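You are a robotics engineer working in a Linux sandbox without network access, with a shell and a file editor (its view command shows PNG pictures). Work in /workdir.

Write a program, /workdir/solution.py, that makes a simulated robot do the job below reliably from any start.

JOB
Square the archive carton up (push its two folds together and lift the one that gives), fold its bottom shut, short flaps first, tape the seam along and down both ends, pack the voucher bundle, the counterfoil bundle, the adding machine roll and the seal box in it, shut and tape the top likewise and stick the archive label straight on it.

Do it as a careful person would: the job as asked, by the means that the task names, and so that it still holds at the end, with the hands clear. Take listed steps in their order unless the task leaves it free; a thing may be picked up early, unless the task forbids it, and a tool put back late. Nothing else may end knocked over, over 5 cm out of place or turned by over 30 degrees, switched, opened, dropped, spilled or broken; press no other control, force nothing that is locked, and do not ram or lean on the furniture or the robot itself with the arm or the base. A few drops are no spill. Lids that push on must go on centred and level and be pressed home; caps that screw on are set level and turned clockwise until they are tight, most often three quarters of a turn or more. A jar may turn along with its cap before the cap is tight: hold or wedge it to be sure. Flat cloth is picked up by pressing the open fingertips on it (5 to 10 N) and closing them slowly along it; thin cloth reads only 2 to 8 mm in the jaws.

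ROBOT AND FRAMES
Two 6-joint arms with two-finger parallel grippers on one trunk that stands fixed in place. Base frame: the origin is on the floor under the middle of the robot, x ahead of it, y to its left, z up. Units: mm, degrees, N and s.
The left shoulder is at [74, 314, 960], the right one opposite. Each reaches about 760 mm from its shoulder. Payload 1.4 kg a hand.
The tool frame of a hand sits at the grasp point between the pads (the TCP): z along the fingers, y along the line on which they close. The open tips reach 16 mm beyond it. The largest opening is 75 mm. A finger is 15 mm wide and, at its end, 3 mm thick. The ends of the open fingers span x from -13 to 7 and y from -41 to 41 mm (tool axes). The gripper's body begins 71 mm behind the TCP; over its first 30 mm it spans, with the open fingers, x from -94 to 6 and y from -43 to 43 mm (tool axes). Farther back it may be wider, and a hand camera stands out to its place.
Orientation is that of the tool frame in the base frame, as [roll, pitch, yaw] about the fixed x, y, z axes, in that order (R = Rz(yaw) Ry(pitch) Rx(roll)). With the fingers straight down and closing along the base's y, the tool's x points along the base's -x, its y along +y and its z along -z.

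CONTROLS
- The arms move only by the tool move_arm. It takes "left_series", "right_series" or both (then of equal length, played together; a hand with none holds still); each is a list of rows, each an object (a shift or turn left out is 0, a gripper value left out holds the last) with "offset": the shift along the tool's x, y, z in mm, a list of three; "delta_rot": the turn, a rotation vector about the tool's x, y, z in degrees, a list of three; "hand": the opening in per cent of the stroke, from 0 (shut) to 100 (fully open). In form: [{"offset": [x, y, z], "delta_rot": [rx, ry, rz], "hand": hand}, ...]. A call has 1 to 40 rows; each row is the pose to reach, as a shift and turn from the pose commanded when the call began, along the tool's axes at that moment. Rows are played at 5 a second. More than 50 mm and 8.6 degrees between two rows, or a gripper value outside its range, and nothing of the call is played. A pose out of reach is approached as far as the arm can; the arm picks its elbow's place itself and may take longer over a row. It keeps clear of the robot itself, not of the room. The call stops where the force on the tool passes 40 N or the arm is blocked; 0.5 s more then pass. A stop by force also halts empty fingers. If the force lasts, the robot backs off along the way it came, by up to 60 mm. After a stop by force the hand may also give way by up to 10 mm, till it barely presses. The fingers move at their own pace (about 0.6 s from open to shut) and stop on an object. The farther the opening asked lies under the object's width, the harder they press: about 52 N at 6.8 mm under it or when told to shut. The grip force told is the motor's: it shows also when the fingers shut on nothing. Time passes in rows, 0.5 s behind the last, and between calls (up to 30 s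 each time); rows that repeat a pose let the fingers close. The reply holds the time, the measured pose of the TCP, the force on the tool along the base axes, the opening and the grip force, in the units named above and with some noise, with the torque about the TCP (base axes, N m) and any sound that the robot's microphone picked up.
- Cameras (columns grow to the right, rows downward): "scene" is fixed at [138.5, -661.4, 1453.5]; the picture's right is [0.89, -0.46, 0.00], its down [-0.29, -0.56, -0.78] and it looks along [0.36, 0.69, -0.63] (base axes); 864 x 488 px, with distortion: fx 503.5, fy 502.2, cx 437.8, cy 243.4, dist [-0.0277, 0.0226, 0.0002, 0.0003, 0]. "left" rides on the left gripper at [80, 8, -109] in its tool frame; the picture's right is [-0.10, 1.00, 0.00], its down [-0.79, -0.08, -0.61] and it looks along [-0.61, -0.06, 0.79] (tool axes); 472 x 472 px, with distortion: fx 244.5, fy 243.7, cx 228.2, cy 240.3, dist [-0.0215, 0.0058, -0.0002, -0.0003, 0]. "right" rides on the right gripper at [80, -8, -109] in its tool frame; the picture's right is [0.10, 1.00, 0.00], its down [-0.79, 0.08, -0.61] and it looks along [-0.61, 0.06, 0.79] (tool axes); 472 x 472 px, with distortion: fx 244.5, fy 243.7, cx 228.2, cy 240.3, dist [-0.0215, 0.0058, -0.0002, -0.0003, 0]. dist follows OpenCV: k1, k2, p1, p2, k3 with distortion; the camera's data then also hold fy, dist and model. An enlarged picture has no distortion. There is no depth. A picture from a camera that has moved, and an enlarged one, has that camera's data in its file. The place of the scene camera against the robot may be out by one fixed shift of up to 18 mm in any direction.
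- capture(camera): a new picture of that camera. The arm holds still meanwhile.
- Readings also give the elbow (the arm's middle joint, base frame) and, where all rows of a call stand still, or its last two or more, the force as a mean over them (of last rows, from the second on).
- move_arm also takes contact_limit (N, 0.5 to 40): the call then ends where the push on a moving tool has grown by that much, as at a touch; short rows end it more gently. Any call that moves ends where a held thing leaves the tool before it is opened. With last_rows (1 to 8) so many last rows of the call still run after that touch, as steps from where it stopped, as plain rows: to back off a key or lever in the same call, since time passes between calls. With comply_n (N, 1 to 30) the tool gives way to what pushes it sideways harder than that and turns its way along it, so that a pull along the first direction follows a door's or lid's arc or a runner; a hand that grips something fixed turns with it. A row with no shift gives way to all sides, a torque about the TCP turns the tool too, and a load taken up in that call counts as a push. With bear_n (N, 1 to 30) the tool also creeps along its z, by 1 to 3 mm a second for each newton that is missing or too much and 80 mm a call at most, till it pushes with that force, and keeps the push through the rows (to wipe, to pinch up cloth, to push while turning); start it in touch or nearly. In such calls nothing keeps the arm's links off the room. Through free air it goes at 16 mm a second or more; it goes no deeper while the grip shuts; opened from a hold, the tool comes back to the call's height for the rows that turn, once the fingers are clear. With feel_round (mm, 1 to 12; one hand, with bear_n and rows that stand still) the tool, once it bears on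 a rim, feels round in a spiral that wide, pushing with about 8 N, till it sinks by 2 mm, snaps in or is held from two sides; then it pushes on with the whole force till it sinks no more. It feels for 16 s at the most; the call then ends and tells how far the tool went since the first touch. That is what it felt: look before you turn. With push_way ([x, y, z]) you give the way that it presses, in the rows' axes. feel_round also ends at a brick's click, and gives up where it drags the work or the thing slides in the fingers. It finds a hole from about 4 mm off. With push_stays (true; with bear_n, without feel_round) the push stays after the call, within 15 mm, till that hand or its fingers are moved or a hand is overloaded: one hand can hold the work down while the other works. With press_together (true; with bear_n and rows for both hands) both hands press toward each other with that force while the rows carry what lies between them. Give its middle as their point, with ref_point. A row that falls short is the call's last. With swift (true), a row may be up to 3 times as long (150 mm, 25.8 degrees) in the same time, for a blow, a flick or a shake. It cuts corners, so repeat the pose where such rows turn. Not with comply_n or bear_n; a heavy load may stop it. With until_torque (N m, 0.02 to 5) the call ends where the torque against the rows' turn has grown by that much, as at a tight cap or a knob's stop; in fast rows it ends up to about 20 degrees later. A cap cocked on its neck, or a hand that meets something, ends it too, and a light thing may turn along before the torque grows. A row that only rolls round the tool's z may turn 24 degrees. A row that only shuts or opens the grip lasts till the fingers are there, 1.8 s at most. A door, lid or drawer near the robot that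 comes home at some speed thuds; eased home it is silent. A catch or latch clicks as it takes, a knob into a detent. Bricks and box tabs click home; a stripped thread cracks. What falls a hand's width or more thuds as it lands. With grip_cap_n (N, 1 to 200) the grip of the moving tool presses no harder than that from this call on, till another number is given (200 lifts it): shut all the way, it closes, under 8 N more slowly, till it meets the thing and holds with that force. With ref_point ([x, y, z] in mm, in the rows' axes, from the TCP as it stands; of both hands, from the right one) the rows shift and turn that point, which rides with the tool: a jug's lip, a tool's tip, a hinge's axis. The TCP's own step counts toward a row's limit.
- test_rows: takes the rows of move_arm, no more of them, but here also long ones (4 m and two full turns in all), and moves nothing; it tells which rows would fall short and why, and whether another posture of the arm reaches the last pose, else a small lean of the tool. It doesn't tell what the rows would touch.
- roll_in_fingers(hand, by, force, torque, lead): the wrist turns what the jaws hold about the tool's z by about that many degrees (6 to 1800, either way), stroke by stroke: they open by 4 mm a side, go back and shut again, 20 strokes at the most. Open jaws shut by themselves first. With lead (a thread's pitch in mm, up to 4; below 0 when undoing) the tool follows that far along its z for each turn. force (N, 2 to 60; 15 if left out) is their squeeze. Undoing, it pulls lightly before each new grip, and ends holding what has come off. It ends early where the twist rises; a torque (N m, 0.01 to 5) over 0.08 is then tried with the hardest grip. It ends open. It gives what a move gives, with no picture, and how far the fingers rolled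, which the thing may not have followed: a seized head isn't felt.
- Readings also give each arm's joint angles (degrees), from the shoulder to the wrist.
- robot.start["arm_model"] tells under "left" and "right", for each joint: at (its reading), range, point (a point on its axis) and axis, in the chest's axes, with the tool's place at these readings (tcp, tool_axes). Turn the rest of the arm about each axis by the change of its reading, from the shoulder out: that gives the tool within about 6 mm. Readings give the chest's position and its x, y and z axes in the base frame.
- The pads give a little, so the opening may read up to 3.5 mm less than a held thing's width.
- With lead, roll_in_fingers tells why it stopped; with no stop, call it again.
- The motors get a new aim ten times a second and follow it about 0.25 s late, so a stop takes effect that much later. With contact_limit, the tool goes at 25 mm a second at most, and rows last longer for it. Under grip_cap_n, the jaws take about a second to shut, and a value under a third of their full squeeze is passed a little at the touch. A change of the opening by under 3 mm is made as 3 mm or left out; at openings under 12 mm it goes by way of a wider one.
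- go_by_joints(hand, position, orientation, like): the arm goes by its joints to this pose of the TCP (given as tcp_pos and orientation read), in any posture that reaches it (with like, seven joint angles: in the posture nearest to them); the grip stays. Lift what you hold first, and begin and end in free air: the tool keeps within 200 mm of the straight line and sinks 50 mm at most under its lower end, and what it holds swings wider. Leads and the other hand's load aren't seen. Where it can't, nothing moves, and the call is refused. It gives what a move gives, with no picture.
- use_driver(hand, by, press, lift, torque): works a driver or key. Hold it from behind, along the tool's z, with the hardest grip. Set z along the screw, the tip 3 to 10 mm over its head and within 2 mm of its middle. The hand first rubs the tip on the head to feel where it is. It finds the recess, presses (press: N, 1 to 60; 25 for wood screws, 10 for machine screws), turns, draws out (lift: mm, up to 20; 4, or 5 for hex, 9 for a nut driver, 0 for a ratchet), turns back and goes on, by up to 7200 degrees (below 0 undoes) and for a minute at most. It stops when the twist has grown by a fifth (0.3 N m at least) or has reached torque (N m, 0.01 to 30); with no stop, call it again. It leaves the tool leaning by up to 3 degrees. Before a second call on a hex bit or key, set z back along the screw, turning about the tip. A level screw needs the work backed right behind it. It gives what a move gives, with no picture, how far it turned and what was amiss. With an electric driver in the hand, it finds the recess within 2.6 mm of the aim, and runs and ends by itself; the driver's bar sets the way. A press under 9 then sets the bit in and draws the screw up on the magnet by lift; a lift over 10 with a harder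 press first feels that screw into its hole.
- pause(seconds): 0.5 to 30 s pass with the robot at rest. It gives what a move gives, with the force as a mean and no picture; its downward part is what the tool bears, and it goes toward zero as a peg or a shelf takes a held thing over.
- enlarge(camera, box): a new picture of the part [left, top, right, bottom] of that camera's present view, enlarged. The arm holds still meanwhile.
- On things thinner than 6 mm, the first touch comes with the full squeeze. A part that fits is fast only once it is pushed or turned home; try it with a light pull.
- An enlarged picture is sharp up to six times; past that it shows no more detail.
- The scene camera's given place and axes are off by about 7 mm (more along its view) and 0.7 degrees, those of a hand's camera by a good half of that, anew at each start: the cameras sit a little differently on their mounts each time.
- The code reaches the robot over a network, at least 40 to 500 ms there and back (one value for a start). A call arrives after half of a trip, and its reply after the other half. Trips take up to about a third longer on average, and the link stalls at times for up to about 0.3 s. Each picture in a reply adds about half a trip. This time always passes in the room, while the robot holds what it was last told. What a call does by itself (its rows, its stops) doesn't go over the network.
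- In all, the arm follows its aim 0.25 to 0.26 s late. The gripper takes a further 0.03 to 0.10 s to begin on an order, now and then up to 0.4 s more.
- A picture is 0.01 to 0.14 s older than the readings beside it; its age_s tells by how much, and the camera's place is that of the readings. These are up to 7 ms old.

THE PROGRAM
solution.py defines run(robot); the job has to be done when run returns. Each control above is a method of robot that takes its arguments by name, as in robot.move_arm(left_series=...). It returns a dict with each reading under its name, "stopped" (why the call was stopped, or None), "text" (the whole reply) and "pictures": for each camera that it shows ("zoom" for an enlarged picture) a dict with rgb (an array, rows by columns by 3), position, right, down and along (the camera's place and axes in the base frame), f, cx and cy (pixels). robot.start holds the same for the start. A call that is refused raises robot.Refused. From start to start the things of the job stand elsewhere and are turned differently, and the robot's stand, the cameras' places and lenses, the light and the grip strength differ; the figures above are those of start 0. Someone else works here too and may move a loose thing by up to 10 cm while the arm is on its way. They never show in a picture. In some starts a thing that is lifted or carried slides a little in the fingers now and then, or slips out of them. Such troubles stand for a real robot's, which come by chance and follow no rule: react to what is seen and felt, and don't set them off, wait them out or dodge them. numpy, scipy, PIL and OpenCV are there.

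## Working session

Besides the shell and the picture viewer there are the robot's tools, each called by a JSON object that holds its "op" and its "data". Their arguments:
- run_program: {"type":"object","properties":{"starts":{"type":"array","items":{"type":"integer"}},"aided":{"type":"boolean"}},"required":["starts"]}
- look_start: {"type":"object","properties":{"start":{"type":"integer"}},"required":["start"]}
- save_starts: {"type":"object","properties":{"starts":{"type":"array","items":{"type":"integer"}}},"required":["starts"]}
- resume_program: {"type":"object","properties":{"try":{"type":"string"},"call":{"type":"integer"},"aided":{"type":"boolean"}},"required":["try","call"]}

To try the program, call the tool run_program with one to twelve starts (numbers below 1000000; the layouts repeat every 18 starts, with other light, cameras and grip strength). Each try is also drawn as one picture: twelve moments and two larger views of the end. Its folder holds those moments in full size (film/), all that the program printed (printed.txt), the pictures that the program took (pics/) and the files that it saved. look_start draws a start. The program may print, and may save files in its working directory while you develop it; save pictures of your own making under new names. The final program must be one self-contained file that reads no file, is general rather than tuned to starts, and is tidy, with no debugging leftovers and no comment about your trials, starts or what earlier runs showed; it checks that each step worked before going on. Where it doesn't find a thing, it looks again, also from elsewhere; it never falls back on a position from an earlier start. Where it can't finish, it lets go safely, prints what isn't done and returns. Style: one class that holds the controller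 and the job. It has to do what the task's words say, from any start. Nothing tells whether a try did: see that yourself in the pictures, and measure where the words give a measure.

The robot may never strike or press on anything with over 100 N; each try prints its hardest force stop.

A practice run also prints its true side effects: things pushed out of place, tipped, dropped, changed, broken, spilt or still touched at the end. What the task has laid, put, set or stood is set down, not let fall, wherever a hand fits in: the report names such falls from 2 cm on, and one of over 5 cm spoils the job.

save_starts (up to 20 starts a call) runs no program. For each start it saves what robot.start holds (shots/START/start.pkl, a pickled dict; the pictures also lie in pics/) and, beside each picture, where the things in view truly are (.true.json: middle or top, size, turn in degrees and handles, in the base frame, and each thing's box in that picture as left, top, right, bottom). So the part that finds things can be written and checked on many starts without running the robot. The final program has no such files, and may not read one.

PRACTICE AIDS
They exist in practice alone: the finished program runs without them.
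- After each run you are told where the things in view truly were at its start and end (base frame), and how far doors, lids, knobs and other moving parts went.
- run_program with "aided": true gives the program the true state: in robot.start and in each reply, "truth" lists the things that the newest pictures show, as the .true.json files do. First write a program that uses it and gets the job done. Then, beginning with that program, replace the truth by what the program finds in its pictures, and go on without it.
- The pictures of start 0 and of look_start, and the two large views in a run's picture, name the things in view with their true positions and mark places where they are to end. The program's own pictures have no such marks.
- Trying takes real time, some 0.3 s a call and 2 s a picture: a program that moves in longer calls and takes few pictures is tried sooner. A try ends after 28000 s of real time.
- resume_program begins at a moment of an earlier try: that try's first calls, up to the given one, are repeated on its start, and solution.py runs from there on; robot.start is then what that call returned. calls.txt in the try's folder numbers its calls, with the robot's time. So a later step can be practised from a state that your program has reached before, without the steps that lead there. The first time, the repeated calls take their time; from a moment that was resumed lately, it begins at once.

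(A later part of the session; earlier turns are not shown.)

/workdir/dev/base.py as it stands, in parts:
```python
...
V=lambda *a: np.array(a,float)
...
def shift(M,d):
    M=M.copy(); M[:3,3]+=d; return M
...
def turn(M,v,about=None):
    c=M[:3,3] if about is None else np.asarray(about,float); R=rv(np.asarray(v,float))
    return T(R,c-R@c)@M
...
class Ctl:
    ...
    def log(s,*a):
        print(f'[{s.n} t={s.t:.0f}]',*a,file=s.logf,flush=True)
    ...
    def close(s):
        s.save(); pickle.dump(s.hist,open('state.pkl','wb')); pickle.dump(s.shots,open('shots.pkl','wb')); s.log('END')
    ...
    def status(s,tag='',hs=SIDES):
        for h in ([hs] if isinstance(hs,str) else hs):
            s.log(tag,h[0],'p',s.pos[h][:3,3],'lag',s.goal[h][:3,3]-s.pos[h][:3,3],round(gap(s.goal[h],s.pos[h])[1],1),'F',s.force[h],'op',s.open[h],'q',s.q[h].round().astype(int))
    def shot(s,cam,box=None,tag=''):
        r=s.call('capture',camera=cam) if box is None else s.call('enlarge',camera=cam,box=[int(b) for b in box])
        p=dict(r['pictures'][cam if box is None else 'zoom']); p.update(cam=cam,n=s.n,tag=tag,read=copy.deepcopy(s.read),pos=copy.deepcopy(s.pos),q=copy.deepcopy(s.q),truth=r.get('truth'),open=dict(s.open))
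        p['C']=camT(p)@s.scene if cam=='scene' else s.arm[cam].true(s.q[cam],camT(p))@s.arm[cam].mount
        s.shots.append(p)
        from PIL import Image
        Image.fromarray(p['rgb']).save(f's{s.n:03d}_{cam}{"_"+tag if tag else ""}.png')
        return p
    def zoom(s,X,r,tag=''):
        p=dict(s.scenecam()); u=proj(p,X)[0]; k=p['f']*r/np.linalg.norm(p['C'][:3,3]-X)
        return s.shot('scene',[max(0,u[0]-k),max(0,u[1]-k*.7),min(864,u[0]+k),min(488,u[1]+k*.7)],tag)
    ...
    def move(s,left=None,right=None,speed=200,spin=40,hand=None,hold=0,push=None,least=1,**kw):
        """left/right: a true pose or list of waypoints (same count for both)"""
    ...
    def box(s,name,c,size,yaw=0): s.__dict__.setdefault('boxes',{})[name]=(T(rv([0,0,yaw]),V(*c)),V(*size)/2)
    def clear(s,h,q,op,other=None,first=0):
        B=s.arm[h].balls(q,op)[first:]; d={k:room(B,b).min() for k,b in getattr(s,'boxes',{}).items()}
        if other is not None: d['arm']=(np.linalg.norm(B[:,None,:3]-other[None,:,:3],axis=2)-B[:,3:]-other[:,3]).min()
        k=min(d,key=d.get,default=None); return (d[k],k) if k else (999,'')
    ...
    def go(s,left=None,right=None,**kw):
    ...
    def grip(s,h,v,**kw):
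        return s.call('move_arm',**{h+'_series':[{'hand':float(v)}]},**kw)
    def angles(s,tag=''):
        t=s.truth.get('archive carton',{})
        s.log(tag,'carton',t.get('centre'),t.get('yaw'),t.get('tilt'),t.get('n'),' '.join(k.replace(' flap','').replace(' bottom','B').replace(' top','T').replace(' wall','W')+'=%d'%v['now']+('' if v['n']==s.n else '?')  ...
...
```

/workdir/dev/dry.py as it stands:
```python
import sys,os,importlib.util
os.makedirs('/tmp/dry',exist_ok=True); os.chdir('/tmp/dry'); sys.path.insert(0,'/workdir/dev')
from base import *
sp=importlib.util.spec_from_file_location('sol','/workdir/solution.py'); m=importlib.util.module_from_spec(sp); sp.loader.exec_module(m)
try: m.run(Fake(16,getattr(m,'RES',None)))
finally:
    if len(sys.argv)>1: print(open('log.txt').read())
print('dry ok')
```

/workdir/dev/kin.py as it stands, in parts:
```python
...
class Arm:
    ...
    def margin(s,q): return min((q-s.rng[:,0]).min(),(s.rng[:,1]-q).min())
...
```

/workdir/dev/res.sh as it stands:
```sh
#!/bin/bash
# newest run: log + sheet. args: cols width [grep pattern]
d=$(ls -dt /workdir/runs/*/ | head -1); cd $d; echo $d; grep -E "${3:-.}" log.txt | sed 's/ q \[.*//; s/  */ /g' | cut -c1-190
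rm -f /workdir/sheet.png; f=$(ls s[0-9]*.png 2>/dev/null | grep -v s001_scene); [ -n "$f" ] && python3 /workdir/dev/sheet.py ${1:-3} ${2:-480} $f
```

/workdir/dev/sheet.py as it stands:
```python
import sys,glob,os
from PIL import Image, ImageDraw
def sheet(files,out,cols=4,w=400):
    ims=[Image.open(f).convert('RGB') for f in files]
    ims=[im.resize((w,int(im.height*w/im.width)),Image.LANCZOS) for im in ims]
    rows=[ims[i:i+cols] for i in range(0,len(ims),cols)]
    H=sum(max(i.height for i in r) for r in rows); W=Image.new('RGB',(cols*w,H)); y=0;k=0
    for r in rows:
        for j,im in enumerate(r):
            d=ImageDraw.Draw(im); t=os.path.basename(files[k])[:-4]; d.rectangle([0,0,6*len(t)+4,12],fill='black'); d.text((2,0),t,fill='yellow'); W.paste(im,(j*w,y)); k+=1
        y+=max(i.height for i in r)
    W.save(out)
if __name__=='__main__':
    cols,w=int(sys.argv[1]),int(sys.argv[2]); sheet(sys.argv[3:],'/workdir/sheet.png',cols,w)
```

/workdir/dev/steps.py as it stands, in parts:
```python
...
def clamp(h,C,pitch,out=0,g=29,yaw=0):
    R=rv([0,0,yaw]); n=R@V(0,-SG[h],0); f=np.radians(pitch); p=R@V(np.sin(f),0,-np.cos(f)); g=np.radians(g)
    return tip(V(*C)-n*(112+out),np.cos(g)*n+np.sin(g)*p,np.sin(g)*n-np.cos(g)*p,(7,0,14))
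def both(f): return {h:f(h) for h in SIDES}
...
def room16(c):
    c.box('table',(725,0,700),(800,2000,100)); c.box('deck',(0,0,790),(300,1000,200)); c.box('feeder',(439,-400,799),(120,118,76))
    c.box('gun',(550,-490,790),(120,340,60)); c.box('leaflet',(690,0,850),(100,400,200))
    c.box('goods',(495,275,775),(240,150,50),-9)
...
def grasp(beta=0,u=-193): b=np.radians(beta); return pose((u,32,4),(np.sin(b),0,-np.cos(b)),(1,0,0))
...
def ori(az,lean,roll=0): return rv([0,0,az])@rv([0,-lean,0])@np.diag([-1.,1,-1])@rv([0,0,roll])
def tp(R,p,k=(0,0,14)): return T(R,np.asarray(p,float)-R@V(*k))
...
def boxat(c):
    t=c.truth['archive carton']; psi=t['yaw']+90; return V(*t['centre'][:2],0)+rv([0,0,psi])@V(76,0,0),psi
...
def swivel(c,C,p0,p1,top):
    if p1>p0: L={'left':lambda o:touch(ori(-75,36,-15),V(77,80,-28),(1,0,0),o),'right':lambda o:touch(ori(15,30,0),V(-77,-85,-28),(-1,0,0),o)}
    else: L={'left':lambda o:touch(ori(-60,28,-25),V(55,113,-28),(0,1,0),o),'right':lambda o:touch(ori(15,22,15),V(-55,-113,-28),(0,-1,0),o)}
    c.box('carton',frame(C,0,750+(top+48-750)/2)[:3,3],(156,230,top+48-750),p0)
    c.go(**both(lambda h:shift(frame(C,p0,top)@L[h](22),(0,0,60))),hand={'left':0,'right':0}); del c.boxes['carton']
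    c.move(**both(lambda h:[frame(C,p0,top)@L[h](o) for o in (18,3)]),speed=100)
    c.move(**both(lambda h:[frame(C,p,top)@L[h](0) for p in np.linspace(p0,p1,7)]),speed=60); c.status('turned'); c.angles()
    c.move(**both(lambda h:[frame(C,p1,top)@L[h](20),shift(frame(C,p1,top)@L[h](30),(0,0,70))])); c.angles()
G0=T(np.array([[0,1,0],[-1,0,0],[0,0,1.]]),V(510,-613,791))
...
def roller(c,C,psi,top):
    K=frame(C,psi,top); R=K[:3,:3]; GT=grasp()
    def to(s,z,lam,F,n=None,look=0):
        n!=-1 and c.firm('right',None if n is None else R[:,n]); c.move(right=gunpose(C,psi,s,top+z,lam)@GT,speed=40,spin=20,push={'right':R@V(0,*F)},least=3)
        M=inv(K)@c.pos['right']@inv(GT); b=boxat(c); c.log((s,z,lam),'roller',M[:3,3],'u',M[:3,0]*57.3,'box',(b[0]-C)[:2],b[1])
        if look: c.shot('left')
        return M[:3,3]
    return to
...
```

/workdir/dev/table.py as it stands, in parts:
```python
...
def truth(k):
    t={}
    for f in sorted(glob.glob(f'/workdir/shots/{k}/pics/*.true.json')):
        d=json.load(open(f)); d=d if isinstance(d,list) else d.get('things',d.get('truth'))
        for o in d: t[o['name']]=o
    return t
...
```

{"op": "resume_program", "data": {"try": "056_start16", "call": 90, "aided": true}}

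```text
start 16: the program ran to its end; ended at 277 s after 15 calls; force stops 0; side effects: tape gun is still touched; archive carton back bottom is still touched; picture: runs/057_start16/film.png
truly, at the start (base frame, mm): archive carton middle [480.0, -10.0, 752.0], turned -90.0 degrees; voucher bundle middle [394.0, 282.0, 776.0], turned -99.0 degrees; archive carton inside top [440.0, -10.0, 828.0], turned -90.0 degrees; counterfoil bundle middle [590.0, 251.0, 774.0], turned -99.0 degrees; adding machine roll middle [499.0, 310.0, 781.0], turned -99.0 degrees; seal box middle [485.0, 223.0, 777.0], turned -99.0 degrees; archive label middle [413.0, -400.0, 837.0], turned -90.0 degrees; label feeder middle [439.0, -400.0, 799.0], turned -90.0 degrees; tape board middle [495.0, -470.0, 764.0], turned -90.0 degrees; red tape gun middle [559.0, -472.0, 791.0], turned -90.0 degrees; archive carton right bottom flap middle [400.0, -195.0, 754.0], turned to -0.0 degrees (shut 90.0, open 0.0); archive carton back bottom flap middle [396.0, -160.0, 761.0], turned to 0.0 degrees (shut 90.0, open 0.0); goods board middle [495.0, 266.0, 764.0], turned -99.0 degrees; archive carton back wall middle [480.0, -160.0, 761.0], turned to 178.0 degrees (shut 90.0, open 0.0)
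truly, at the end (base frame, mm): archive carton middle [383.0, -93.0, 871.0], turned -30.0 degrees; voucher bundle middle [394.0, 282.0, 776.0], turned -99.0 degrees; archive carton inside top [421.0, -26.0, 911.0], turned -30.0 degrees; seal box middle [485.0, 223.0, 777.0], turned -99.0 degrees; archive label middle [413.0, -400.0, 837.0], turned -90.0 degrees; archive carton back bottom flap middle [445.0, 5.0, 917.0], turned to 90.3 degrees (shut 90.0, open 0.0); archive carton left bottom flap middle [359.0, 8.0, 912.0], turned to 91.7 degrees (shut 90.0, open 0.0); red tape gun middle [274.0, 62.0, 1102.0], turned -29.0 degrees; archive carton back wall middle [464.0, 38.0, 871.0], turned to 92.2 degrees (shut 90.0, open 0.0); archive carton left wall middle [327.0, 28.0, 871.0], turned to 87.8 degrees (shut 90.0, open 0.0); archive carton front bottom flap middle [402.0, -60.0, 917.0], turned to 90.3 degrees (shut 90.0, open 0.0); archive carton right bottom flap middle [488.0, -63.0, 913.0], turned to 90.5 degrees (shut 90.0, open 0.0); archive carton back top flap middle [464.0, 38.0, 788.0], turned to -0.4 degrees (shut 90.0, open 0.0); archive carton left top flap middle [327.0, 28.0, 792.0], turned to -0.0 degrees (shut 90.0, open 0.0); archive carton right wall middle [521.0, -83.0, 871.0], turned to 87.8 degrees (shut 90.0, open 0.0); goods board middle [495.0, 266.0, 764.0], turned -99.0 degrees
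truly, parts that move: archive carton right bottom flap turns from 90 (shut) to 0 (open) degrees: -0 at the start, -0 to 90.5 on the way, 90.5 at the end; archive carton back bottom flap turns from 90 (shut) to 0 (open) degrees: 0 at the start, 0 to 90.3 on the way, 90.3 at the end; archive carton back wall turns from 90 (shut) to 0 (open) degrees: 178 at the start, 92.2 to 178 on the way, 92.2 at the end; archive carton left bottom flap turns from 90 (shut) to 0 (open) degrees: 91.7 at the start, 91.7 to 91.7 on the way, 91.7 at the end; archive carton left wall turns from 90 (shut) to 0 (open) degrees: 87.8 at the start, 87.8 to 87.9 on the way, 87.8 at the end; archive carton front bottom flap turns from 90 (shut) to 0 (open) degrees: 90.4 at the start, 90.3 to 90.4 on the way, 90.3 at the end; archive carton back top flap turns from 90 (shut) to 0 (open) degrees: -0.3 at the start, -0.4 to -0.3 on the way, -0.4 at the end; archive carton left top flap turns from 90 (shut) to 0 (open) degrees: -0 at the start, -0 to -0 on the way, -0 at the end
```

```bash
cd /workdir; bash dev/res.sh 3 450
```

```text
/workdir/runs/057_start16/
[91 t=258] (122, -4, 47) roller [ 0.1 124. -4.2] u [ 0.1 -41.7 -39.3] box [ 0. -2.] 60.0
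[92 t=260] (118, -12, 47) roller [ 1.7 116.9 -6.7] u [ 0.2 -42.1 -38.9] box [ 0. -2.] 60.0
[93 t=261] (118, -16, 47) roller [ 1.5 115.6 -11.1] u [ 0.1 -42.4 -38.6] box [ 0. -2.] 60.0
[95 t=263] (118, -30, 46) roller [ -0.2 115.9 -29.6] u [ -0.1 -41.5 -39.6] box [ 0. -2.] 60.0
[96 t=265] move_arm ['heard: snap, rip']
[96 t=265] (118, -44, 46) roller [ 0.2 116.5 -42.3] u [ 0.2 -41.3 -39.7] box [ 0. -2.] 60.0
[98 t=267] move_arm ['heard: snap']
[98 t=267] (118, -44, 38) roller [ -2.9 117.9 -47.8] u [ -0.6 -35.3 -45.1] box [ 0. -2.] 60.0
[99 t=269] (119, -44, 30) roller [ -1.5 120.9 -46.1] u [ -0.2 -28.5 -49.7] box [ 0. -2.] 60.0
[101 t=271] (124, -43, 20) roller [ 0.9 125.1 -41. ] u [ 0.5 -19.6 -53.8] box [ 0. -2.] 60.0
[103 t=273] (150, -30, 20) roller [ -4.2 150.7 -35.5] u [ -0.8 -19.2 -54. ] box [ 0. -2.] 60.0
[104 t=276] (160, 40, 20) roller [ -1.7 160.2 38.3] u [ -0.3 -19.2 -54. ] box [ 0. -2.] 60.0
[105 t=276] END
```

View /workdir/sheet.png

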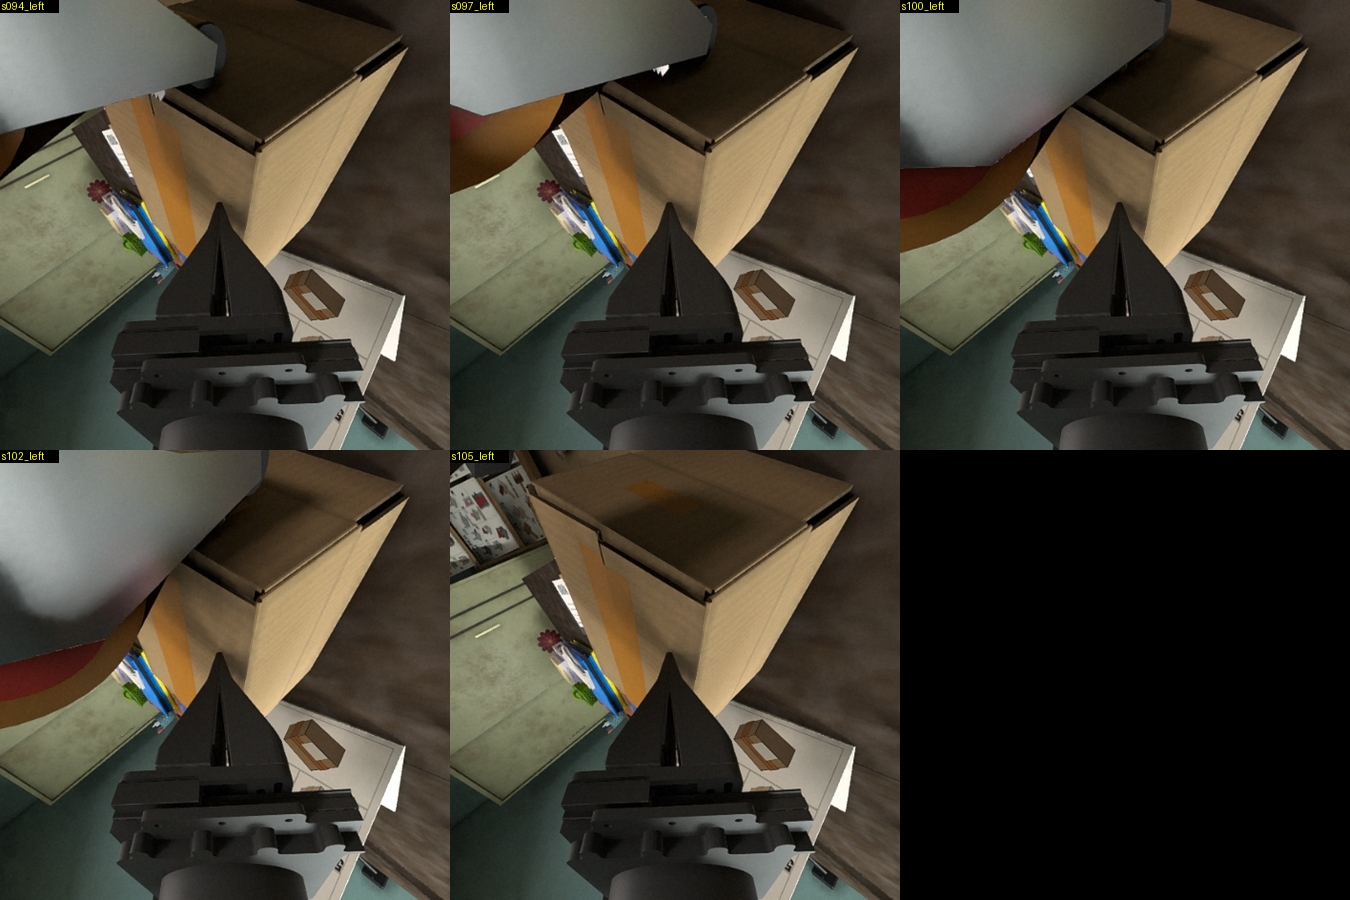

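```bash
cd /workdir; cat > solution.py <<'E'
import sys
sys.path.insert(0,'/workdir/dev')
from steps import *
RES=('056_start16',88)
def run(robot):
    c=Ctl(robot,RES)
    try:
        C=V(421,-25.2,0); top=918.5; psi=60; Y,Z=1,2
        to=roller(c,C,psi,top)
        to(97,12.5,47,(0,-5.5),Z); to(102,12.5,47,(0,-5.5),Z,1); to(104,12.5,47,(0,-1),-1)
        for s in (116,122,128,134):
            if to(s,-2,47,(0,-.5),-1)[2]<0: break
        to(118,-8,47,(-2,0),-1); to(118,-10,47,(-6,0),Y,1)
        for z in (-20,-32,-44): to(118,z,47,(-6,0),Y)
        c.shot('left'); to(118,-44,38,(-3,0),Y); to(120,-44,30,(-1,0),Y,1)
        to(150,-30,30,(0,0),-1); to(160,40,30,(0,0),look=1)
    finally: c.close()
E
python3 dev/dry.py v 2>&1 | grep -E "NEAR|dry|Error"
```

```text
dry ok
```

{"op": "resume_program", "data": {"try": "056_start16", "call": 88, "aided": true}}

```text
start 16: the program ran to its end; ended at 278 s after 18 calls; force stops 0; side effects: tape gun is still touched; archive carton back bottom is still touched; picture: runs/058_start16/film.png
truly, at the start (base frame, mm): archive carton middle [480.0, -10.0, 752.0], turned -90.0 degrees; voucher bundle middle [394.0, 282.0, 776.0], turned -99.0 degrees; archive carton inside top [440.0, -10.0, 828.0], turned -90.0 degrees; counterfoil bundle middle [590.0, 251.0, 774.0], turned -99.0 degrees; adding machine roll middle [499.0, 310.0, 781.0], turned -99.0 degrees; seal box middle [485.0, 223.0, 777.0], turned -99.0 degrees; archive label middle [413.0, -400.0, 837.0], turned -90.0 degrees; label feeder middle [439.0, -400.0, 799.0], turned -90.0 degrees; tape board middle [495.0, -470.0, 764.0], turned -90.0 degrees; red tape gun middle [559.0, -472.0, 791.0], turned -90.0 degrees; archive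 carton right bottom flap middle [400.0, -195.0, 754.0], turned to -0.0 degrees (shut 90.0, open 0.0); archive carton back bottom flap middle [396.0, -160.0, 761.0], turned to 0.0 degrees (shut 90.0, open 0.0); goods board middle [495.0, 266.0, 764.0], turned -99.0 degrees; archive carton back wall middle [480.0, -160.0, 761.0], turned to 178.0 degrees (shut 90.0, open 0.0)
truly, at the end (base frame, mm): archive carton middle [383.0, -93.0, 871.0], turned -30.0 degrees; voucher bundle middle [394.0, 282.0, 776.0], turned -99.0 degrees; archive carton inside top [421.0, -26.0, 911.0], turned -30.0 degrees; seal box middle [485.0, 223.0, 777.0], turned -99.0 degrees; archive label middle [413.0, -400.0, 837.0], turned -90.0 degrees; archive carton back bottom flap middle [445.0, 5.0, 917.0], turned to 90.3 degrees (shut 90.0, open 0.0); archive carton left bottom flap middle [359.0, 8.0, 912.0], turned to 91.7 degrees (shut 90.0, open 0.0); red tape gun middle [251.0, 78.0, 1099.0], turned -29.0 degrees; archive carton back wall middle [464.0, 38.0, 871.0], turned to 92.1 degrees (shut 90.0, open 0.0); archive carton left wall middle [327.0, 28.0, 871.0], turned to 87.9 degrees (shut 90.0, open 0.0); archive carton front bottom flap middle [402.0, -60.0, 917.0], turned to 90.3 degrees (shut 90.0, open 0.0); archive carton right bottom flap middle [488.0, -63.0, 913.0], turned to 90.5 degrees (shut 90.0, open 0.0); archive carton back top flap middle [464.0, 38.0, 788.0], turned to -0.4 degrees (shut 90.0, open 0.0); archive carton left top flap middle [327.0, 28.0, 792.0], turned to -0.0 degrees (shut 90.0, open 0.0); archive carton right wall middle [521.0, -83.0, 871.0], turned to 87.9 degrees (shut 90.0, open 0.0); archive carton front top flap middle [384.0, -92.0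, 788.0], turned to 2.1 degrees (shut 90.0, open 0.0)
truly, parts that move: archive carton right bottom flap turns from 90 (shut) to 0 (open) degrees: -0 at the start, -0 to 90.5 on the way, 90.5 at the end; archive carton back bottom flap turns from 90 (shut) to 0 (open) degrees: 0 at the start, 0 to 90.3 on the way, 90.3 at the end; archive carton back wall turns from 90 (shut) to 0 (open) degrees: 178 at the start, 92.1 to 178 on the way, 92.1 at the end; archive carton left bottom flap turns from 90 (shut) to 0 (open) degrees: 91.7 at the start, 91.7 to 91.7 on the way, 91.7 at the end; archive carton left wall turns from 90 (shut) to 0 (open) degrees: 87.8 at the start, 87.8 to 87.9 on the way, 87.9 at the end; archive carton front bottom flap turns from 90 (shut) to 0 (open) degrees: 90.4 at the start, 90.3 to 90.4 on the way, 90.3 at the end; archive carton back top flap turns from 90 (shut) to 0 (open) degrees: -0.3 at the start, -0.4 to -0.3 on the way, -0.4 at the end; archive carton left top flap turns from 90 (shut) to 0 (open) degrees: -0 at the start, -0 to -0 on the way, -0 at the end
```

```bash
cd /workdir; bash dev/res.sh 3 450
```

```text
/workdir/runs/058_start16/
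[89 t=255] move_arm ['heard: rip']
[89 t=255] (97, 12.5, 47) roller [-1.1 95.1 12.4] u [ -0.3 -42.1 -38.9] box [ 0. -1.] 60.0
[90 t=257] (102, 12.5, 47) roller [-1.8 99.9 12.8] u [ -0.3 -42.3 -38.7] box [ 0. -2.] 60.0
[92 t=259] (104, 12.5, 47) roller [ -1. 103.5 14. ] u [ 0. -42.2 -38.8] box [ 0. -2.] 60.0
[93 t=260] (116, -2, 47) roller [ 2.9 119.8 -0.5] u [ 0.7 -41.8 -39.2] box [ 0. -2.] 60.0
[94 t=262] (118, -8, 47) roller [ 2. 117. -2.4] u [ 0.1 -42.2 -38.7] box [ 0. -2.] 60.0
[95 t=263] move_arm ['heard: rip']
[95 t=263] (118, -10, 47) roller [ 0.3 113.9 -4. ] u [ -0.2 -42.5 -38.4] box [ 0. -2.] 60.0
[97 t=265] (118, -20, 47) roller [ 0.1 114.1 -16.2] u [ 0.1 -42.3 -38.7] box [ 0. -2.] 60.0
[98 t=267] move_arm ['heard: rip']
[98 t=267] (118, -32, 47) roller [ -0.4 114.4 -31.3] u [ -0.2 -42.2 -38.7] box [ 0. -2.] 60.0
[99 t=268] move_arm ['heard: rip']
[99 t=268] (118, -44, 47) roller [ -2.1 114.7 -42.8] u [ -0.3 -42.2 -38.8] box [ 0. -2.] 60.0
[101 t=270] move_arm ['heard: snap']
[101 t=270] (118, -44, 38) roller [ -2.9 117.3 -47.4] u [ -0.6 -35.4 -45.1] box [ 0. -2.] 60.0
[102 t=272] (120, -44, 30) roller [ -3.4 122.1 -49.5] u [ -0.7 -28.2 -49.9] box [ 0. -2.] 60.0
[104 t=274] (150, -30, 30) roller [ -4.1 153.2 -37.4] u [ -0.8 -27.8 -50.1] box [ 0. -2.] 60.0
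[105 t=277] (160, 40, 30) roller [ 0.4 163.3 37.1] u [ -0.1 -28.4 -49.8] box [ 0. -2.] 60.0
[106 t=277] END
```

View /workdir/sheet.png

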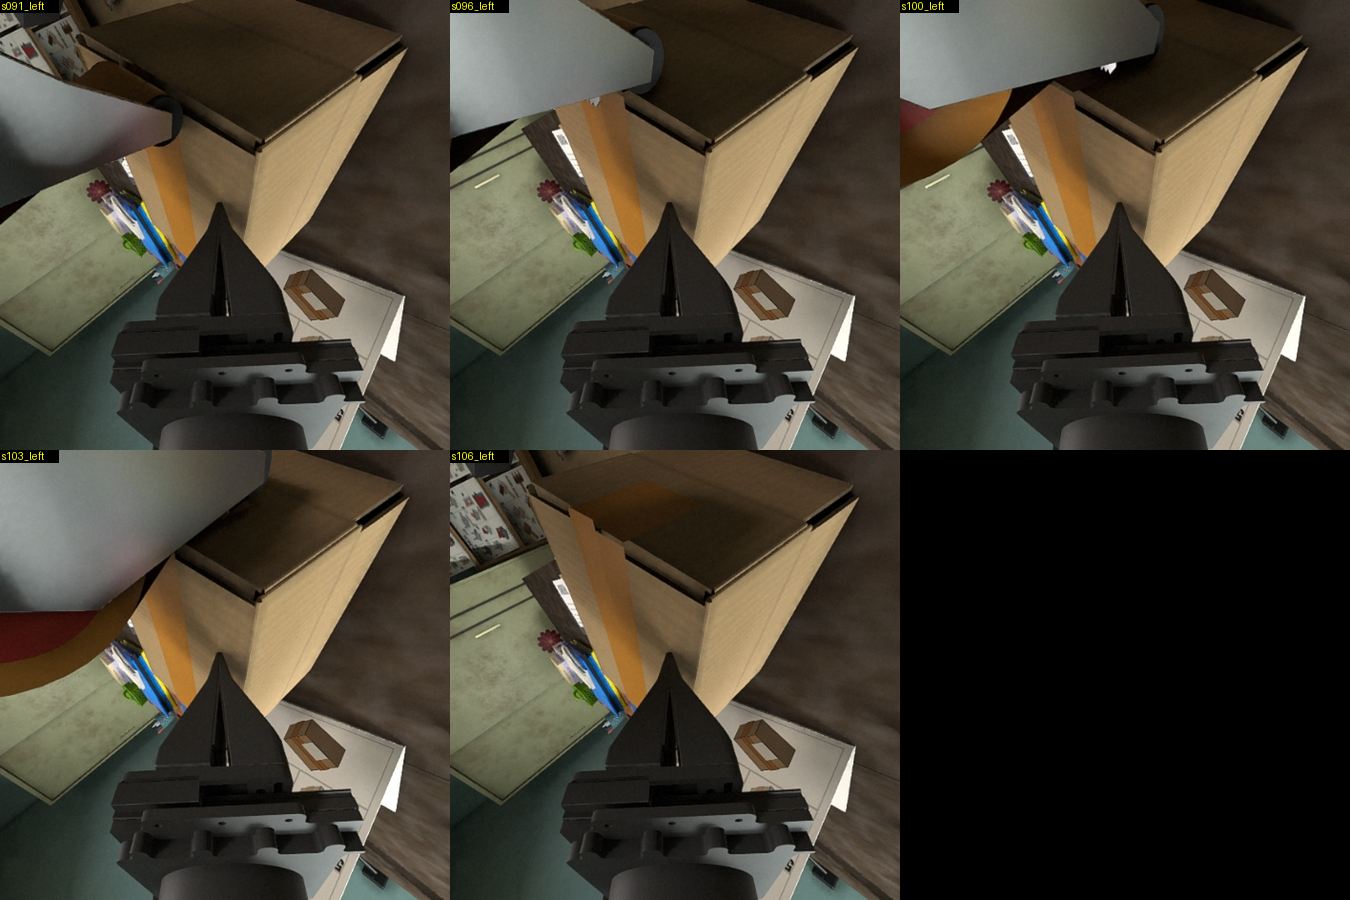

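```bash
cd /workdir
cat dev/table.py | head -30; python3 dev/table.py | head -40; cat runs/030_start16/solution.py
```

```text
import json,glob,pickle,numpy as np
def truth(k):
    t={}
    for f in sorted(glob.glob(f'/workdir/shots/{k}/pics/*.true.json')):
        d=json.load(open(f)); d=d if isinstance(d,list) else d.get('things',d.get('truth'))
        for o in d: t[o['name']]=o
    return t
if __name__=='__main__':
  for k in range(18):
    t=truth(k); s=pickle.load(open(f'/workdir/shots/{k}/start.pkl','rb'))
    f=lambda n:('%4d %4d %4d'%(*t[n]['centre'][:2],t[n]['yaw']) if n in t else '   -    -    -')
    print('%2d'%k,'C',f('archive carton'),'|F',f('label feeder'),'|G',f('red tape gun'),'|B',f('goods board'),'|cam',np.round(s['pictures']['scene']['position']).astype(int))
 0 C  497   48 -114 |F    -    -    - |G    -    -    - |B    -    -    - |cam [ 138 -661 1454]
 1 C  472  -55  -85 |F    -    -    - |G    -    -    - |B    -    -    - |cam [ 198 -775 1413]
 2 C  495    0  -84 |F    -    -    - |G    -    -    - |B    -    -    - |cam [ 245 -611 1586]
 3 C  383   58  -88 |F  384 -317  -90 |G  504 -388  -90 |B  445  335  -94 |cam [ -114 -1476  1338]
 4 C    -    -    - |F  489 -250  -90 |G    -    -    - |B    -    -    - |cam [ 296 -609 1453]
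 5 C  445  -49  -86 |F    -    -    - |G    -    -    - |B    -    -    - |cam [ 259 -729 1464]
 6 C  480   90  -90 |F  439 -300  -90 |G    -    -    - |B  495  320  -90 |cam [ 260  702 1371]
 7 C  431    0  -85 |F  431 -363  -88 |G    -    -    - |B    -    -    - |cam [ 123  595 1588]
 8 C  485  -51  -92 |F    -    -    - |G    -    -    - |B    -    -    - |cam [ -23  450 1608]
 9 C  482   27  -82 |F    -    -    - |G    -    -    - |B    -    -    - |cam [ 204 -591 1528]
10 C  453   31  -98 |F  420 -400  -90 |G  541 -471  -90 |B  484  306  -89 |cam [ 109 -528 1607]
11 C  474   48  -84 |F    -    -    - |G    -    -    - |B  513  277  -82 |cam [ 300 -700 1442]
12 C  480  -10  -90 |F    -    -    - |G    -    -    - |B    -    -    - |cam [ 166 -652 1504]
13 C  393  -46  -77 |F    -    -    - |G    -    -    - |B    -    -    - |cam [ 107  489 1658]
14 C  392  -55  -88 |F    -    -    - |G    -    -    - |B    -    -    - |cam [ -188 -1162  1983]
15 C  500   95  -71 |F  469 -292  -91 |G    -    -    - |B    -    -    - |cam [ 202  665 1594]
16 C  480  -10  -90 |F  439 -400  -90 |G  559 -472  -90 |B  495  266  -99 |cam [  95   97 1782]
17 C  447  141  -70 |F  428 -286  -89 |G    -    -    - |B    -    -    - |cam [ 256 -596 1496]
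import sys
sys.path.insert(0,'/workdir/dev')
from steps import *
RES=('029_start16',18)
def run(robot):
    c=Ctl(robot,RES)
    try:
        C=cen(c); h='left'; c.boxes.pop('carton',0)
        P=C+V(-43-62,55,903+5)
        c.move(left=local(pinch(h,P,82),(0,0,-50)),speed=100)
        c.move(left=pinch(h,P,82),speed=100); c.grip(h,0); c.status('pinched',h); c.angles()
        H=lambda t:750+228*np.sin(np.radians(t))+151*np.cos(np.radians(t))
        for x,t in ((372,12),(380,30),(400,50),(420,70)):
            c.move(left=pinch(h,V(x,25,H(t)+22),90-t),speed=80,spin=30); c.status(t,h); c.angles()
        c.move(left=pinch(h,V(420,25,H(72)-2),18),speed=30); c.status('down',h); c.angles()
        c.grip(h,30); c.angles()
        c.move(left=[pinch(h,V(340+151*np.sin(np.radians(t))-228*np.cos(np.radians(t)),25,H(t)),18) for t in (78,84,90)],speed=40); c.status('flat',h); c.angles()
        c.zoom(V(440,0,880),260,'down')
        c.move(left=[shift(c.goal[h],(-8,5,25)),pinch(h,V(440,80,1050),35)]); c.angles()
        c.zoom(V(440,0,880),260,'free')
    finally: c.close()
```

```bash
cd /workdir; cat >> dev/steps.py <<'E'
def stow(c,C,psi,top,G0=G0):
    g=G0@grasp(); hgt=top-750; a=c.arm['right']
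    c.move(left=[shift(c.goal['left'],(0,0,15)),shift(c.goal['left'],(0,40,70))],push={'left':(0,0,0)})
    c.box('carton',C+V(0,0,750+hgt/2),(156,230,hgt),psi); c.want['right']=np.zeros(6)
    c.go(right=turn(shift(g,(-10,0,130)),(0,-25,0)))
    c.move(right=[shift(g,(0,0,40)),shift(g,(0,0,12))],speed=100); c.status('over','right')
    c.move(right=shift(g,(0,0,-1)),speed=30); a.weight=0; a.load=(); a.point=(0,0,12)
    c.move(right=g,least=3); c.status('laid','right'); c.grip('right',55)
    c.move(right=shift(g,(0,0,70))); c.box('gun',(550,-490,790),(120,340,60)); c.log(c.truth['red tape gun'])
E
cat > solution.py <<'E'
import sys
sys.path.insert(0,'/workdir/dev')
from steps import *
RES=('058_start16',106)
def run(robot):
    c=Ctl(robot,RES)
    try:
        C=V(421,-26,0); top=918.5; psi=60
        stow(c,C,psi,top)
        c.zoom(V(420,-26,880),200,'taped')
        swivel(c,C,60,-3,top)
        if not isinstance(robot,Fake): c.shot('scene'); C,psi=boxat(c)
        else: psi=0
        c.log(C,psi)
        c.box('carton',C+V(0,0,834),(156,230,168),psi)
        P=C+V(-45,0,875); p0=66
        c.go(**both(lambda h:clamp(h,P,p0,25)),hand={'left':55,'right':55}); del c.boxes['carton']
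        c.move(**both(lambda h:clamp(h,P,p0,2)),speed=60)
        c.move(**both(lambda h:clamp(h,P,p0,0)),push={'left':(0,-8,0),'right':(0,8,0)},least=4); c.status('clamped'); c.angles()
        Z=lambda t:750+125*np.cos(np.radians(t))+121*np.sin(np.radians(t))
        for t,x,up in ((0,376,20),(25,385,20),(50,410,20),(75,430,15),(75,430,-2),(90,430,-2)):
            c.move(**both(lambda h:clamp(h,V(x,C[1],Z(t)+up),p0-min(t,78))),speed=70,spin=25); c.status(t); c.angles()
        c.zoom(V(420,-26,880),260,'rolled')
    finally: c.close()
E
python3 dev/dry.py v 2>&1 | grep -E "NEAR|dry|Error"
```

```text
[109 t=9] NEAR right table -5
dry ok
```

{"op": "resume_program", "data": {"try": "058_start16", "call": 106, "aided": true}}

```text
start 16: the program ran to its end; ended at 325 s after 23 calls; force stops 0; side effects: archive carton back bottom is still touched; picture: runs/059_start16/film.png
truly, at the start (base frame, mm): archive carton middle [480.0, -10.0, 752.0], turned -90.0 degrees; voucher bundle middle [394.0, 282.0, 776.0], turned -99.0 degrees; archive carton inside top [440.0, -10.0, 828.0], turned -90.0 degrees; counterfoil bundle middle [590.0, 251.0, 774.0], turned -99.0 degrees; adding machine roll middle [499.0, 310.0, 781.0], turned -99.0 degrees; seal box middle [485.0, 223.0, 777.0], turned -99.0 degrees; archive label middle [413.0, -400.0, 837.0], turned -90.0 degrees; label feeder middle [439.0, -400.0, 799.0], turned -90.0 degrees; tape board middle [495.0, -470.0, 764.0], turned -90.0 degrees; red tape gun middle [559.0, -472.0, 791.0], turned -90.0 degrees; archive carton right bottom flap middle [400.0, -195.0, 754.0], turned to -0.0 degrees (shut 90.0, open 0.0); archive carton back bottom flap middle [396.0, -160.0,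 761.0], turned to 0.0 degrees (shut 90.0, open 0.0); goods board middle [495.0, 266.0, 764.0], turned -99.0 degrees; archive carton back wall middle [480.0, -160.0, 761.0], turned to 178.0 degrees (shut 90.0, open 0.0)
truly, at the end (base frame, mm): archive carton middle [357.0, -22.0, 871.0], turned -86.0 degrees; voucher bundle middle [394.0, 282.0, 776.0], turned -99.0 degrees; archive carton inside top [434.0, -18.0, 910.0], turned -86.0 degrees; counterfoil bundle middle [590.0, 251.0, 774.0], turned -99.0 degrees; adding machine roll middle [499.0, 310.0, 781.0], turned -99.0 degrees; seal box middle [485.0, 223.0, 777.0], turned -99.0 degrees; archive label middle [413.0, -400.0, 837.0], turned -90.0 degrees; archive carton left bottom flap middle [429.0, 53.0, 912.0], turned to 91.2 degrees (shut 90.0, open 0.0); archive carton right bottom flap middle [440.0, -94.0, 912.0], turned to 90.0 degrees (shut 90.0, open 0.0); archive carton left wall middle [427.0, 91.0, 871.0], turned to 87.8 degrees (shut 90.0, open 0.0); archive carton right wall middle [441.0, -132.0, 871.0], turned to 87.8 degrees (shut 90.0, open 0.0); archive carton front bottom flap middle [396.0, -20.0, 916.0], turned to 90.3 degrees (shut 90.0, open 0.0); archive carton back bottom flap middle [473.0, -21.0, 916.0], turned to 90.3 degrees (shut 90.0, open 0.0); archive carton left top flap middle [427.0, 91.0, 791.0], turned to -0.0 degrees (shut 90.0, open 0.0); archive carton right top flap middle [440.0, -132.0, 791.0], turned to -0.0 degrees (shut 90.0, open 0.0); archive carton back wall middle [511.0, -18.0, 870.0], turned to 92.2 degrees (shut 90.0, open 0.0)
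truly, parts that move: archive carton right bottom flap turns from 90 (shut) to 0 (open) degrees: -0 at the start, -0 to 90.5 on the way, 90 at the end; archive carton back bottom flap turns from 90 (shut) to 0 (open) degrees: 0 at the start, 0 to 90.3 on the way, 90.3 at the end; archive carton back wall turns from 90 (shut) to 0 (open) degrees: 178 at the start, 92.1 to 178 on the way, 92.2 at the end; archive carton left bottom flap turns from 90 (shut) to 0 (open) degrees: 91.7 at the start, 91.2 to 91.7 on the way, 91.2 at the end; archive carton left wall turns from 90 (shut) to 0 (open) degrees: 87.8 at the start, 87.8 to 87.9 on the way, 87.8 at the end; archive carton front bottom flap turns from 90 (shut) to 0 (open) degrees: 90.4 at the start, 90.3 to 90.4 on the way, 90.3 at the end; archive carton back top flap turns from 90 (shut) to 0 (open) degrees: -0.3 at the start, -0.4 to 12.1 on the way, 12.1 at the end; archive carton left top flap turns from 90 (shut) to 0 (open) degrees: -0 at the start, -0 to -0 on the way, -0 at the end
```

```bash
cd /workdir; bash dev/res.sh 3 520
```

```text
/workdir/runs/059_start16/
[109 t=288] over r p [ 538.8 -419.1 807.7] lag [ 3.2 -0.9 -0.7] 0.9 F [-5.6 0.5 -3.9] op 21.8
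[109 t=288] NEAR right table -5
[111 t=290] laid r p [ 539.3 -420.9 796.2] lag [ 2.7 0.9 -1.2] 0.7 F [-0.4 0.3 0.5] op 21.8
[113 t=293] {'name': 'red tape gun', 'centre': [553.0, -474.0, 791.0], 'size': [307.0, 125.0, 58.0], 'yaw': -90.0, 'tilt': 0, 'foot_top_z': [762.0, 820.0], 'handles': [[537.0, -380.0, 791.0]
[117 t=304] turned l p [478.6 99.5 902.4] lag [ 0.7 -2.3 0.5] 0.7 F [-2.3 0.6 0. ] op 0.0
[117 t=304] turned r p [ 356. -146.2 902.8] lag [-1.4 1.8 0.7] 0.4 F [ 0. -1.2 -1.4] op 0.0
[117 t=304] carton [340.0, -27.0, 871.0] -87.0 90 117 backB=90 backT=0 backW=92 frontB=90 frontT=1 leftB=91 leftT=0 leftW=87 rightB=90 rightT=0? rightW=87
[118 t=305] carton [340.0, -27.0, 871.0] -87.0 90 118 backB=90 backT=0 backW=92 frontB=90 frontT=1 leftB=91 leftT=0 leftW=87 rightB=90 rightT=0? rightW=87
[119 t=305] [415.9 -23. 0. ] 3.0
[122 t=314] clamped l p [368.5 104. 875. ] lag [1.8 0.6 0.3] 0.5 F [-0.8 9. 1.1] op 41.1
[122 t=314] clamped r p [ 369.4 -151.7 875.9] lag [ 0.9 1. -0.6] 0.3 F [ 0.4 -9.3 1.1] op 41.1
[122 t=314] carton [341.0, -21.0, 872.0] -88.0 90 122 backB=90 backT=0 backW=92 frontB=90 frontT=1 leftB=91 leftT=0 leftW=87 rightB=90 rightT=0? rightW=87
[123 t=316] 0 l p [372. 105.1 892.2] lag [ 3.4 -0.5 3.1] 0.7 F [ 1.2 7.6 -3.3] op 41.1
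[123 t=316] 0 r p [ 374.3 -150.5 892.1] lag [ 1.1 -0.2 3.2] 0.8 F [ 0.3 -7.8 0. ] op 41.1
[123 t=316] carton [346.0, -20.0, 888.0] -88.0 91 123 backB=90 backT=0 backW=92 frontB=90 frontT=1 leftB=91 leftT=0 leftW=87 rightB=90 rightT=0? rightW=87
[124 t=318] 25 l p [382.2 102.1 934.4] lag [2.3 2.5 0.5] 0.7 F [-0.6 4.6 -1.1] op 41.1
[124 t=318] 25 r p [ 382.8 -149.3 934.9] lag [ 1.8 -1.3 0. ] 0.8 F [ 0.1 -6.7 -0.3] op 40.8
[124 t=318] carton [338.0, -23.0, 871.0] -87.0 90 124 backB=90 backT=1 backW=92 frontB=90 frontT=1 leftB=91 leftT=0 leftW=87 rightB=90 rightT=0? rightW=87
[125 t=320] 50 l p [402.7 93. 950.7] lag [ 7.1 11.6 -7. ] 3.3 F [ 0.2 -0.8 0. ] op 41.1
[125 t=320] 50 r p [ 401.2 -137.1 951. ] lag [ 8.7 -13.6 -7.4] 3.2 F [-1.6 -0.2 0.5] op 40.8
[125 t=320] carton [339.0, -22.0, 871.0] -88.0 90 125 backB=90 backT=1 backW=92 frontB=90 frontT=1 leftB=91 leftT=0 leftW=87 rightB=90 rightT=0? rightW=87
[126 t=322] 75 l p [426.4 89. 934.9] lag [ 3.7 15.6 -20.1] 5.0 F [1. 0.4 1.5] op 41.1
[126 t=322] 75 r p [ 427.8 -136.1 932. ] lag [ 2.3 -14.5 -17.1] 3.8 F [-1.4 0. 3.3] op 40.8
[126 t=322] carton [344.0, -23.0, 871.0] -86.0 90 126 backB=90 backT=2 backW=92 frontB=90 frontT=0 leftB=91 leftT=0 leftW=87 rightB=90 rightT=0? rightW=87
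[127 t=323] 75 l p [429.8 89. 931.8] lag [ 0.3 15.6 -33.9] 8.0 F [-0.1 0.3 6.4] op 41.1
[127 t=323] 75 r p [ 431.9 -136. 930. ] lag [ -1.8 -14.6 -32.2] 6.5 F [-2.9 -1.5 7.3] op 40.8
[127 t=323] carton [348.0, -23.0, 871.0] -86.0 90 127 backB=90 backT=5 backW=92 frontB=90 frontT=-1 leftB=91 leftT=0 leftW=87 rightB=90 rightT=0? rightW=87
[128 t=324] 90 l p [438.1 89.9 928.1] lag [ -7.9 14.7 -58.4] 13.7 F [-1.2 2.5 10.5] op 41.1
[128 t=324] 90 r p [ 441. -136.3 927.1] lag [-10.8 -14.4 -57.5] 12.4 F [-2.7 -2.8 11.6] op 40.8
[128 t=324] carton [357.0, -22.0, 871.0] -86.0 90 128 backB=90 backT=12 backW=92 frontB=90 frontT=-4 leftB=91 leftT=0 leftW=87 rightB=90 rightT=0? rightW=87
[129 t=324] END
```

View /workdir/sheet.png

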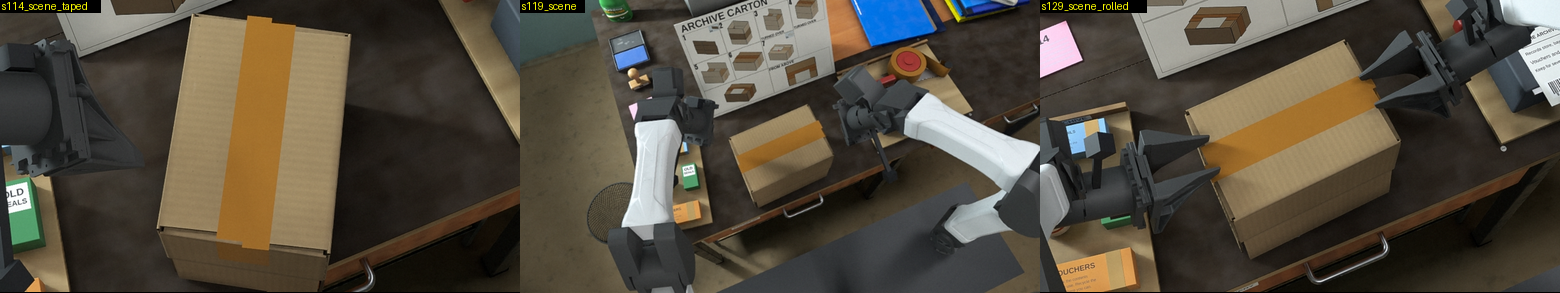

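```bash
cd /workdir
cat > solution.py <<'E'
import sys
sys.path.insert(0,'/workdir/dev')
from steps import *
RES=None
def run(robot):
    c=Ctl(robot,RES)
    try:
        room16(c); del c.boxes['table']; h='left'; P=V(400,140,750)
        for lean,roll,op in ((0,90,0),(15,0,0),(29,0,0),(29,45,0),(15,90,0),(29,90,0),(45,90,0),(29,135,0),(15,180,0),(29,180,0),(29,0,55),(15,0,55)):
            R=ori(-90,lean,roll); M=tp(R,P,(2,0,14))
            try: c.go(left=shift(M,(0,0,30)),hand={h:op})
            except RuntimeError as e:
                R=ori(-90,lean,-roll); M=tp(R,P,(2,0,14)); c.go(left=shift(M,(0,0,30)),hand={h:op})
            c.move(left=M,speed=100,push={h:(0,0,-10)},least=3); p=c.pos[h][:3,3].copy(); F=c.force[h].copy()
            c.move(left=M,push={h:(12,0,-10)},least=4,hold=2); c.log((lean,roll,op),F,'->',c.force[h],'slid',c.pos[h][:3,3]-p)
            c.move(left=shift(M,(0,0,30)),push=False)
    finally: c.close()
E
python3 dev/dry.py v 2>&1 | grep -E "NEAR|dry|Error"
```

```text
[21 t=46] NEAR left goods 4
[22 t=47] NEAR left goods 4
[25 t=54] NEAR left goods -18
[26 t=55] NEAR left goods -18
[29 t=62] NEAR left goods -20
[30 t=63] NEAR left goods -20
[33 t=70] NEAR left goods 4
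[34 t=71] NEAR left goods 4
[37 t=78] NEAR left goods -22
[38 t=79] NEAR left goods -22
dry ok
```

```bash
cd /workdir; sed -i "s/h='left'; P=V(400,140,750)/h='right'; P=V(380,135,750)/; s/ori(-90,/ori(80,/g; s/left=/right=/g" solution.py; python3 dev/dry.py v 2>&1 | grep -E "NEAR|dry|Error"
```

```text
    raise RuntimeError(f'unreachable {h} {M[:3,3]} {e:.1f} {q.round()}')
RuntimeError: unreachable right [379.  129.5 793. ] 306.8 [  52.   42.   97.   28.   84. -118.]
  File "/workdir/dev/dry.py", line 5, in <module>
    raise RuntimeError(f'unreachable {h} {M[:3,3]} {e:.1f} {q.round()}')
RuntimeError: unreachable right [379.  129.5 793. ] 306.8 [  52.   42.   97.   28.   84. -118.]
```

```bash
cd /workdir; cat > solution.py <<'E'
import sys
sys.path.insert(0,'/workdir/dev')
from steps import *
RES=None
def run(robot):
    c=Ctl(robot,RES)
    try:
        room16(c); del c.boxes['table']; h='left'; P=V(345,130,750)
        for lean,roll,op in ((0,0,0),(15,0,0),(29,0,0),(29,45,0),(15,90,0),(29,90,0),(45,90,0),(29,135,0),(15,180,0),(29,180,0),(29,0,55),(15,0,55)):
            best=None
            for az in (-30,-50,-70,-90,-110):
              for r in (roll,-roll):
                M=tp(ori(az,lean,r),P,(2,0,14)); q,e=c.arm[h].ik(M); s=min(c.clear(h,q,op*.75)[0],c.arm[h].margin(q)*3,30)
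                if e<1 and (best is None or s>best[0]): best=(s,M)
            M=best[1]; c.go(left=shift(M,(0,0,30)),hand={h:op})
            c.move(left=M,speed=100,push={h:(0,0,-10)},least=3); p=c.pos[h][:3,3].copy(); F=c.force[h].copy()
            c.move(left=M,push={h:(12,0,-10)},least=4,hold=2); c.log((lean,roll,op),F,'->',c.force[h],'slid',c.pos[h][:3,3]-p)
            c.move(left=shift(M,(0,0,30)),push=False)
    finally: c.close()
E
python3 dev/dry.py v 2>&1 | grep -E "NEAR|dry|Error"
```

```text
[29 t=63] NEAR left goods 1
[30 t=65] NEAR left goods 1
[33 t=71] NEAR left goods 3
[34 t=72] NEAR left goods 3
[37 t=79] NEAR left goods -23
[38 t=80] NEAR left goods -23
dry ok
```

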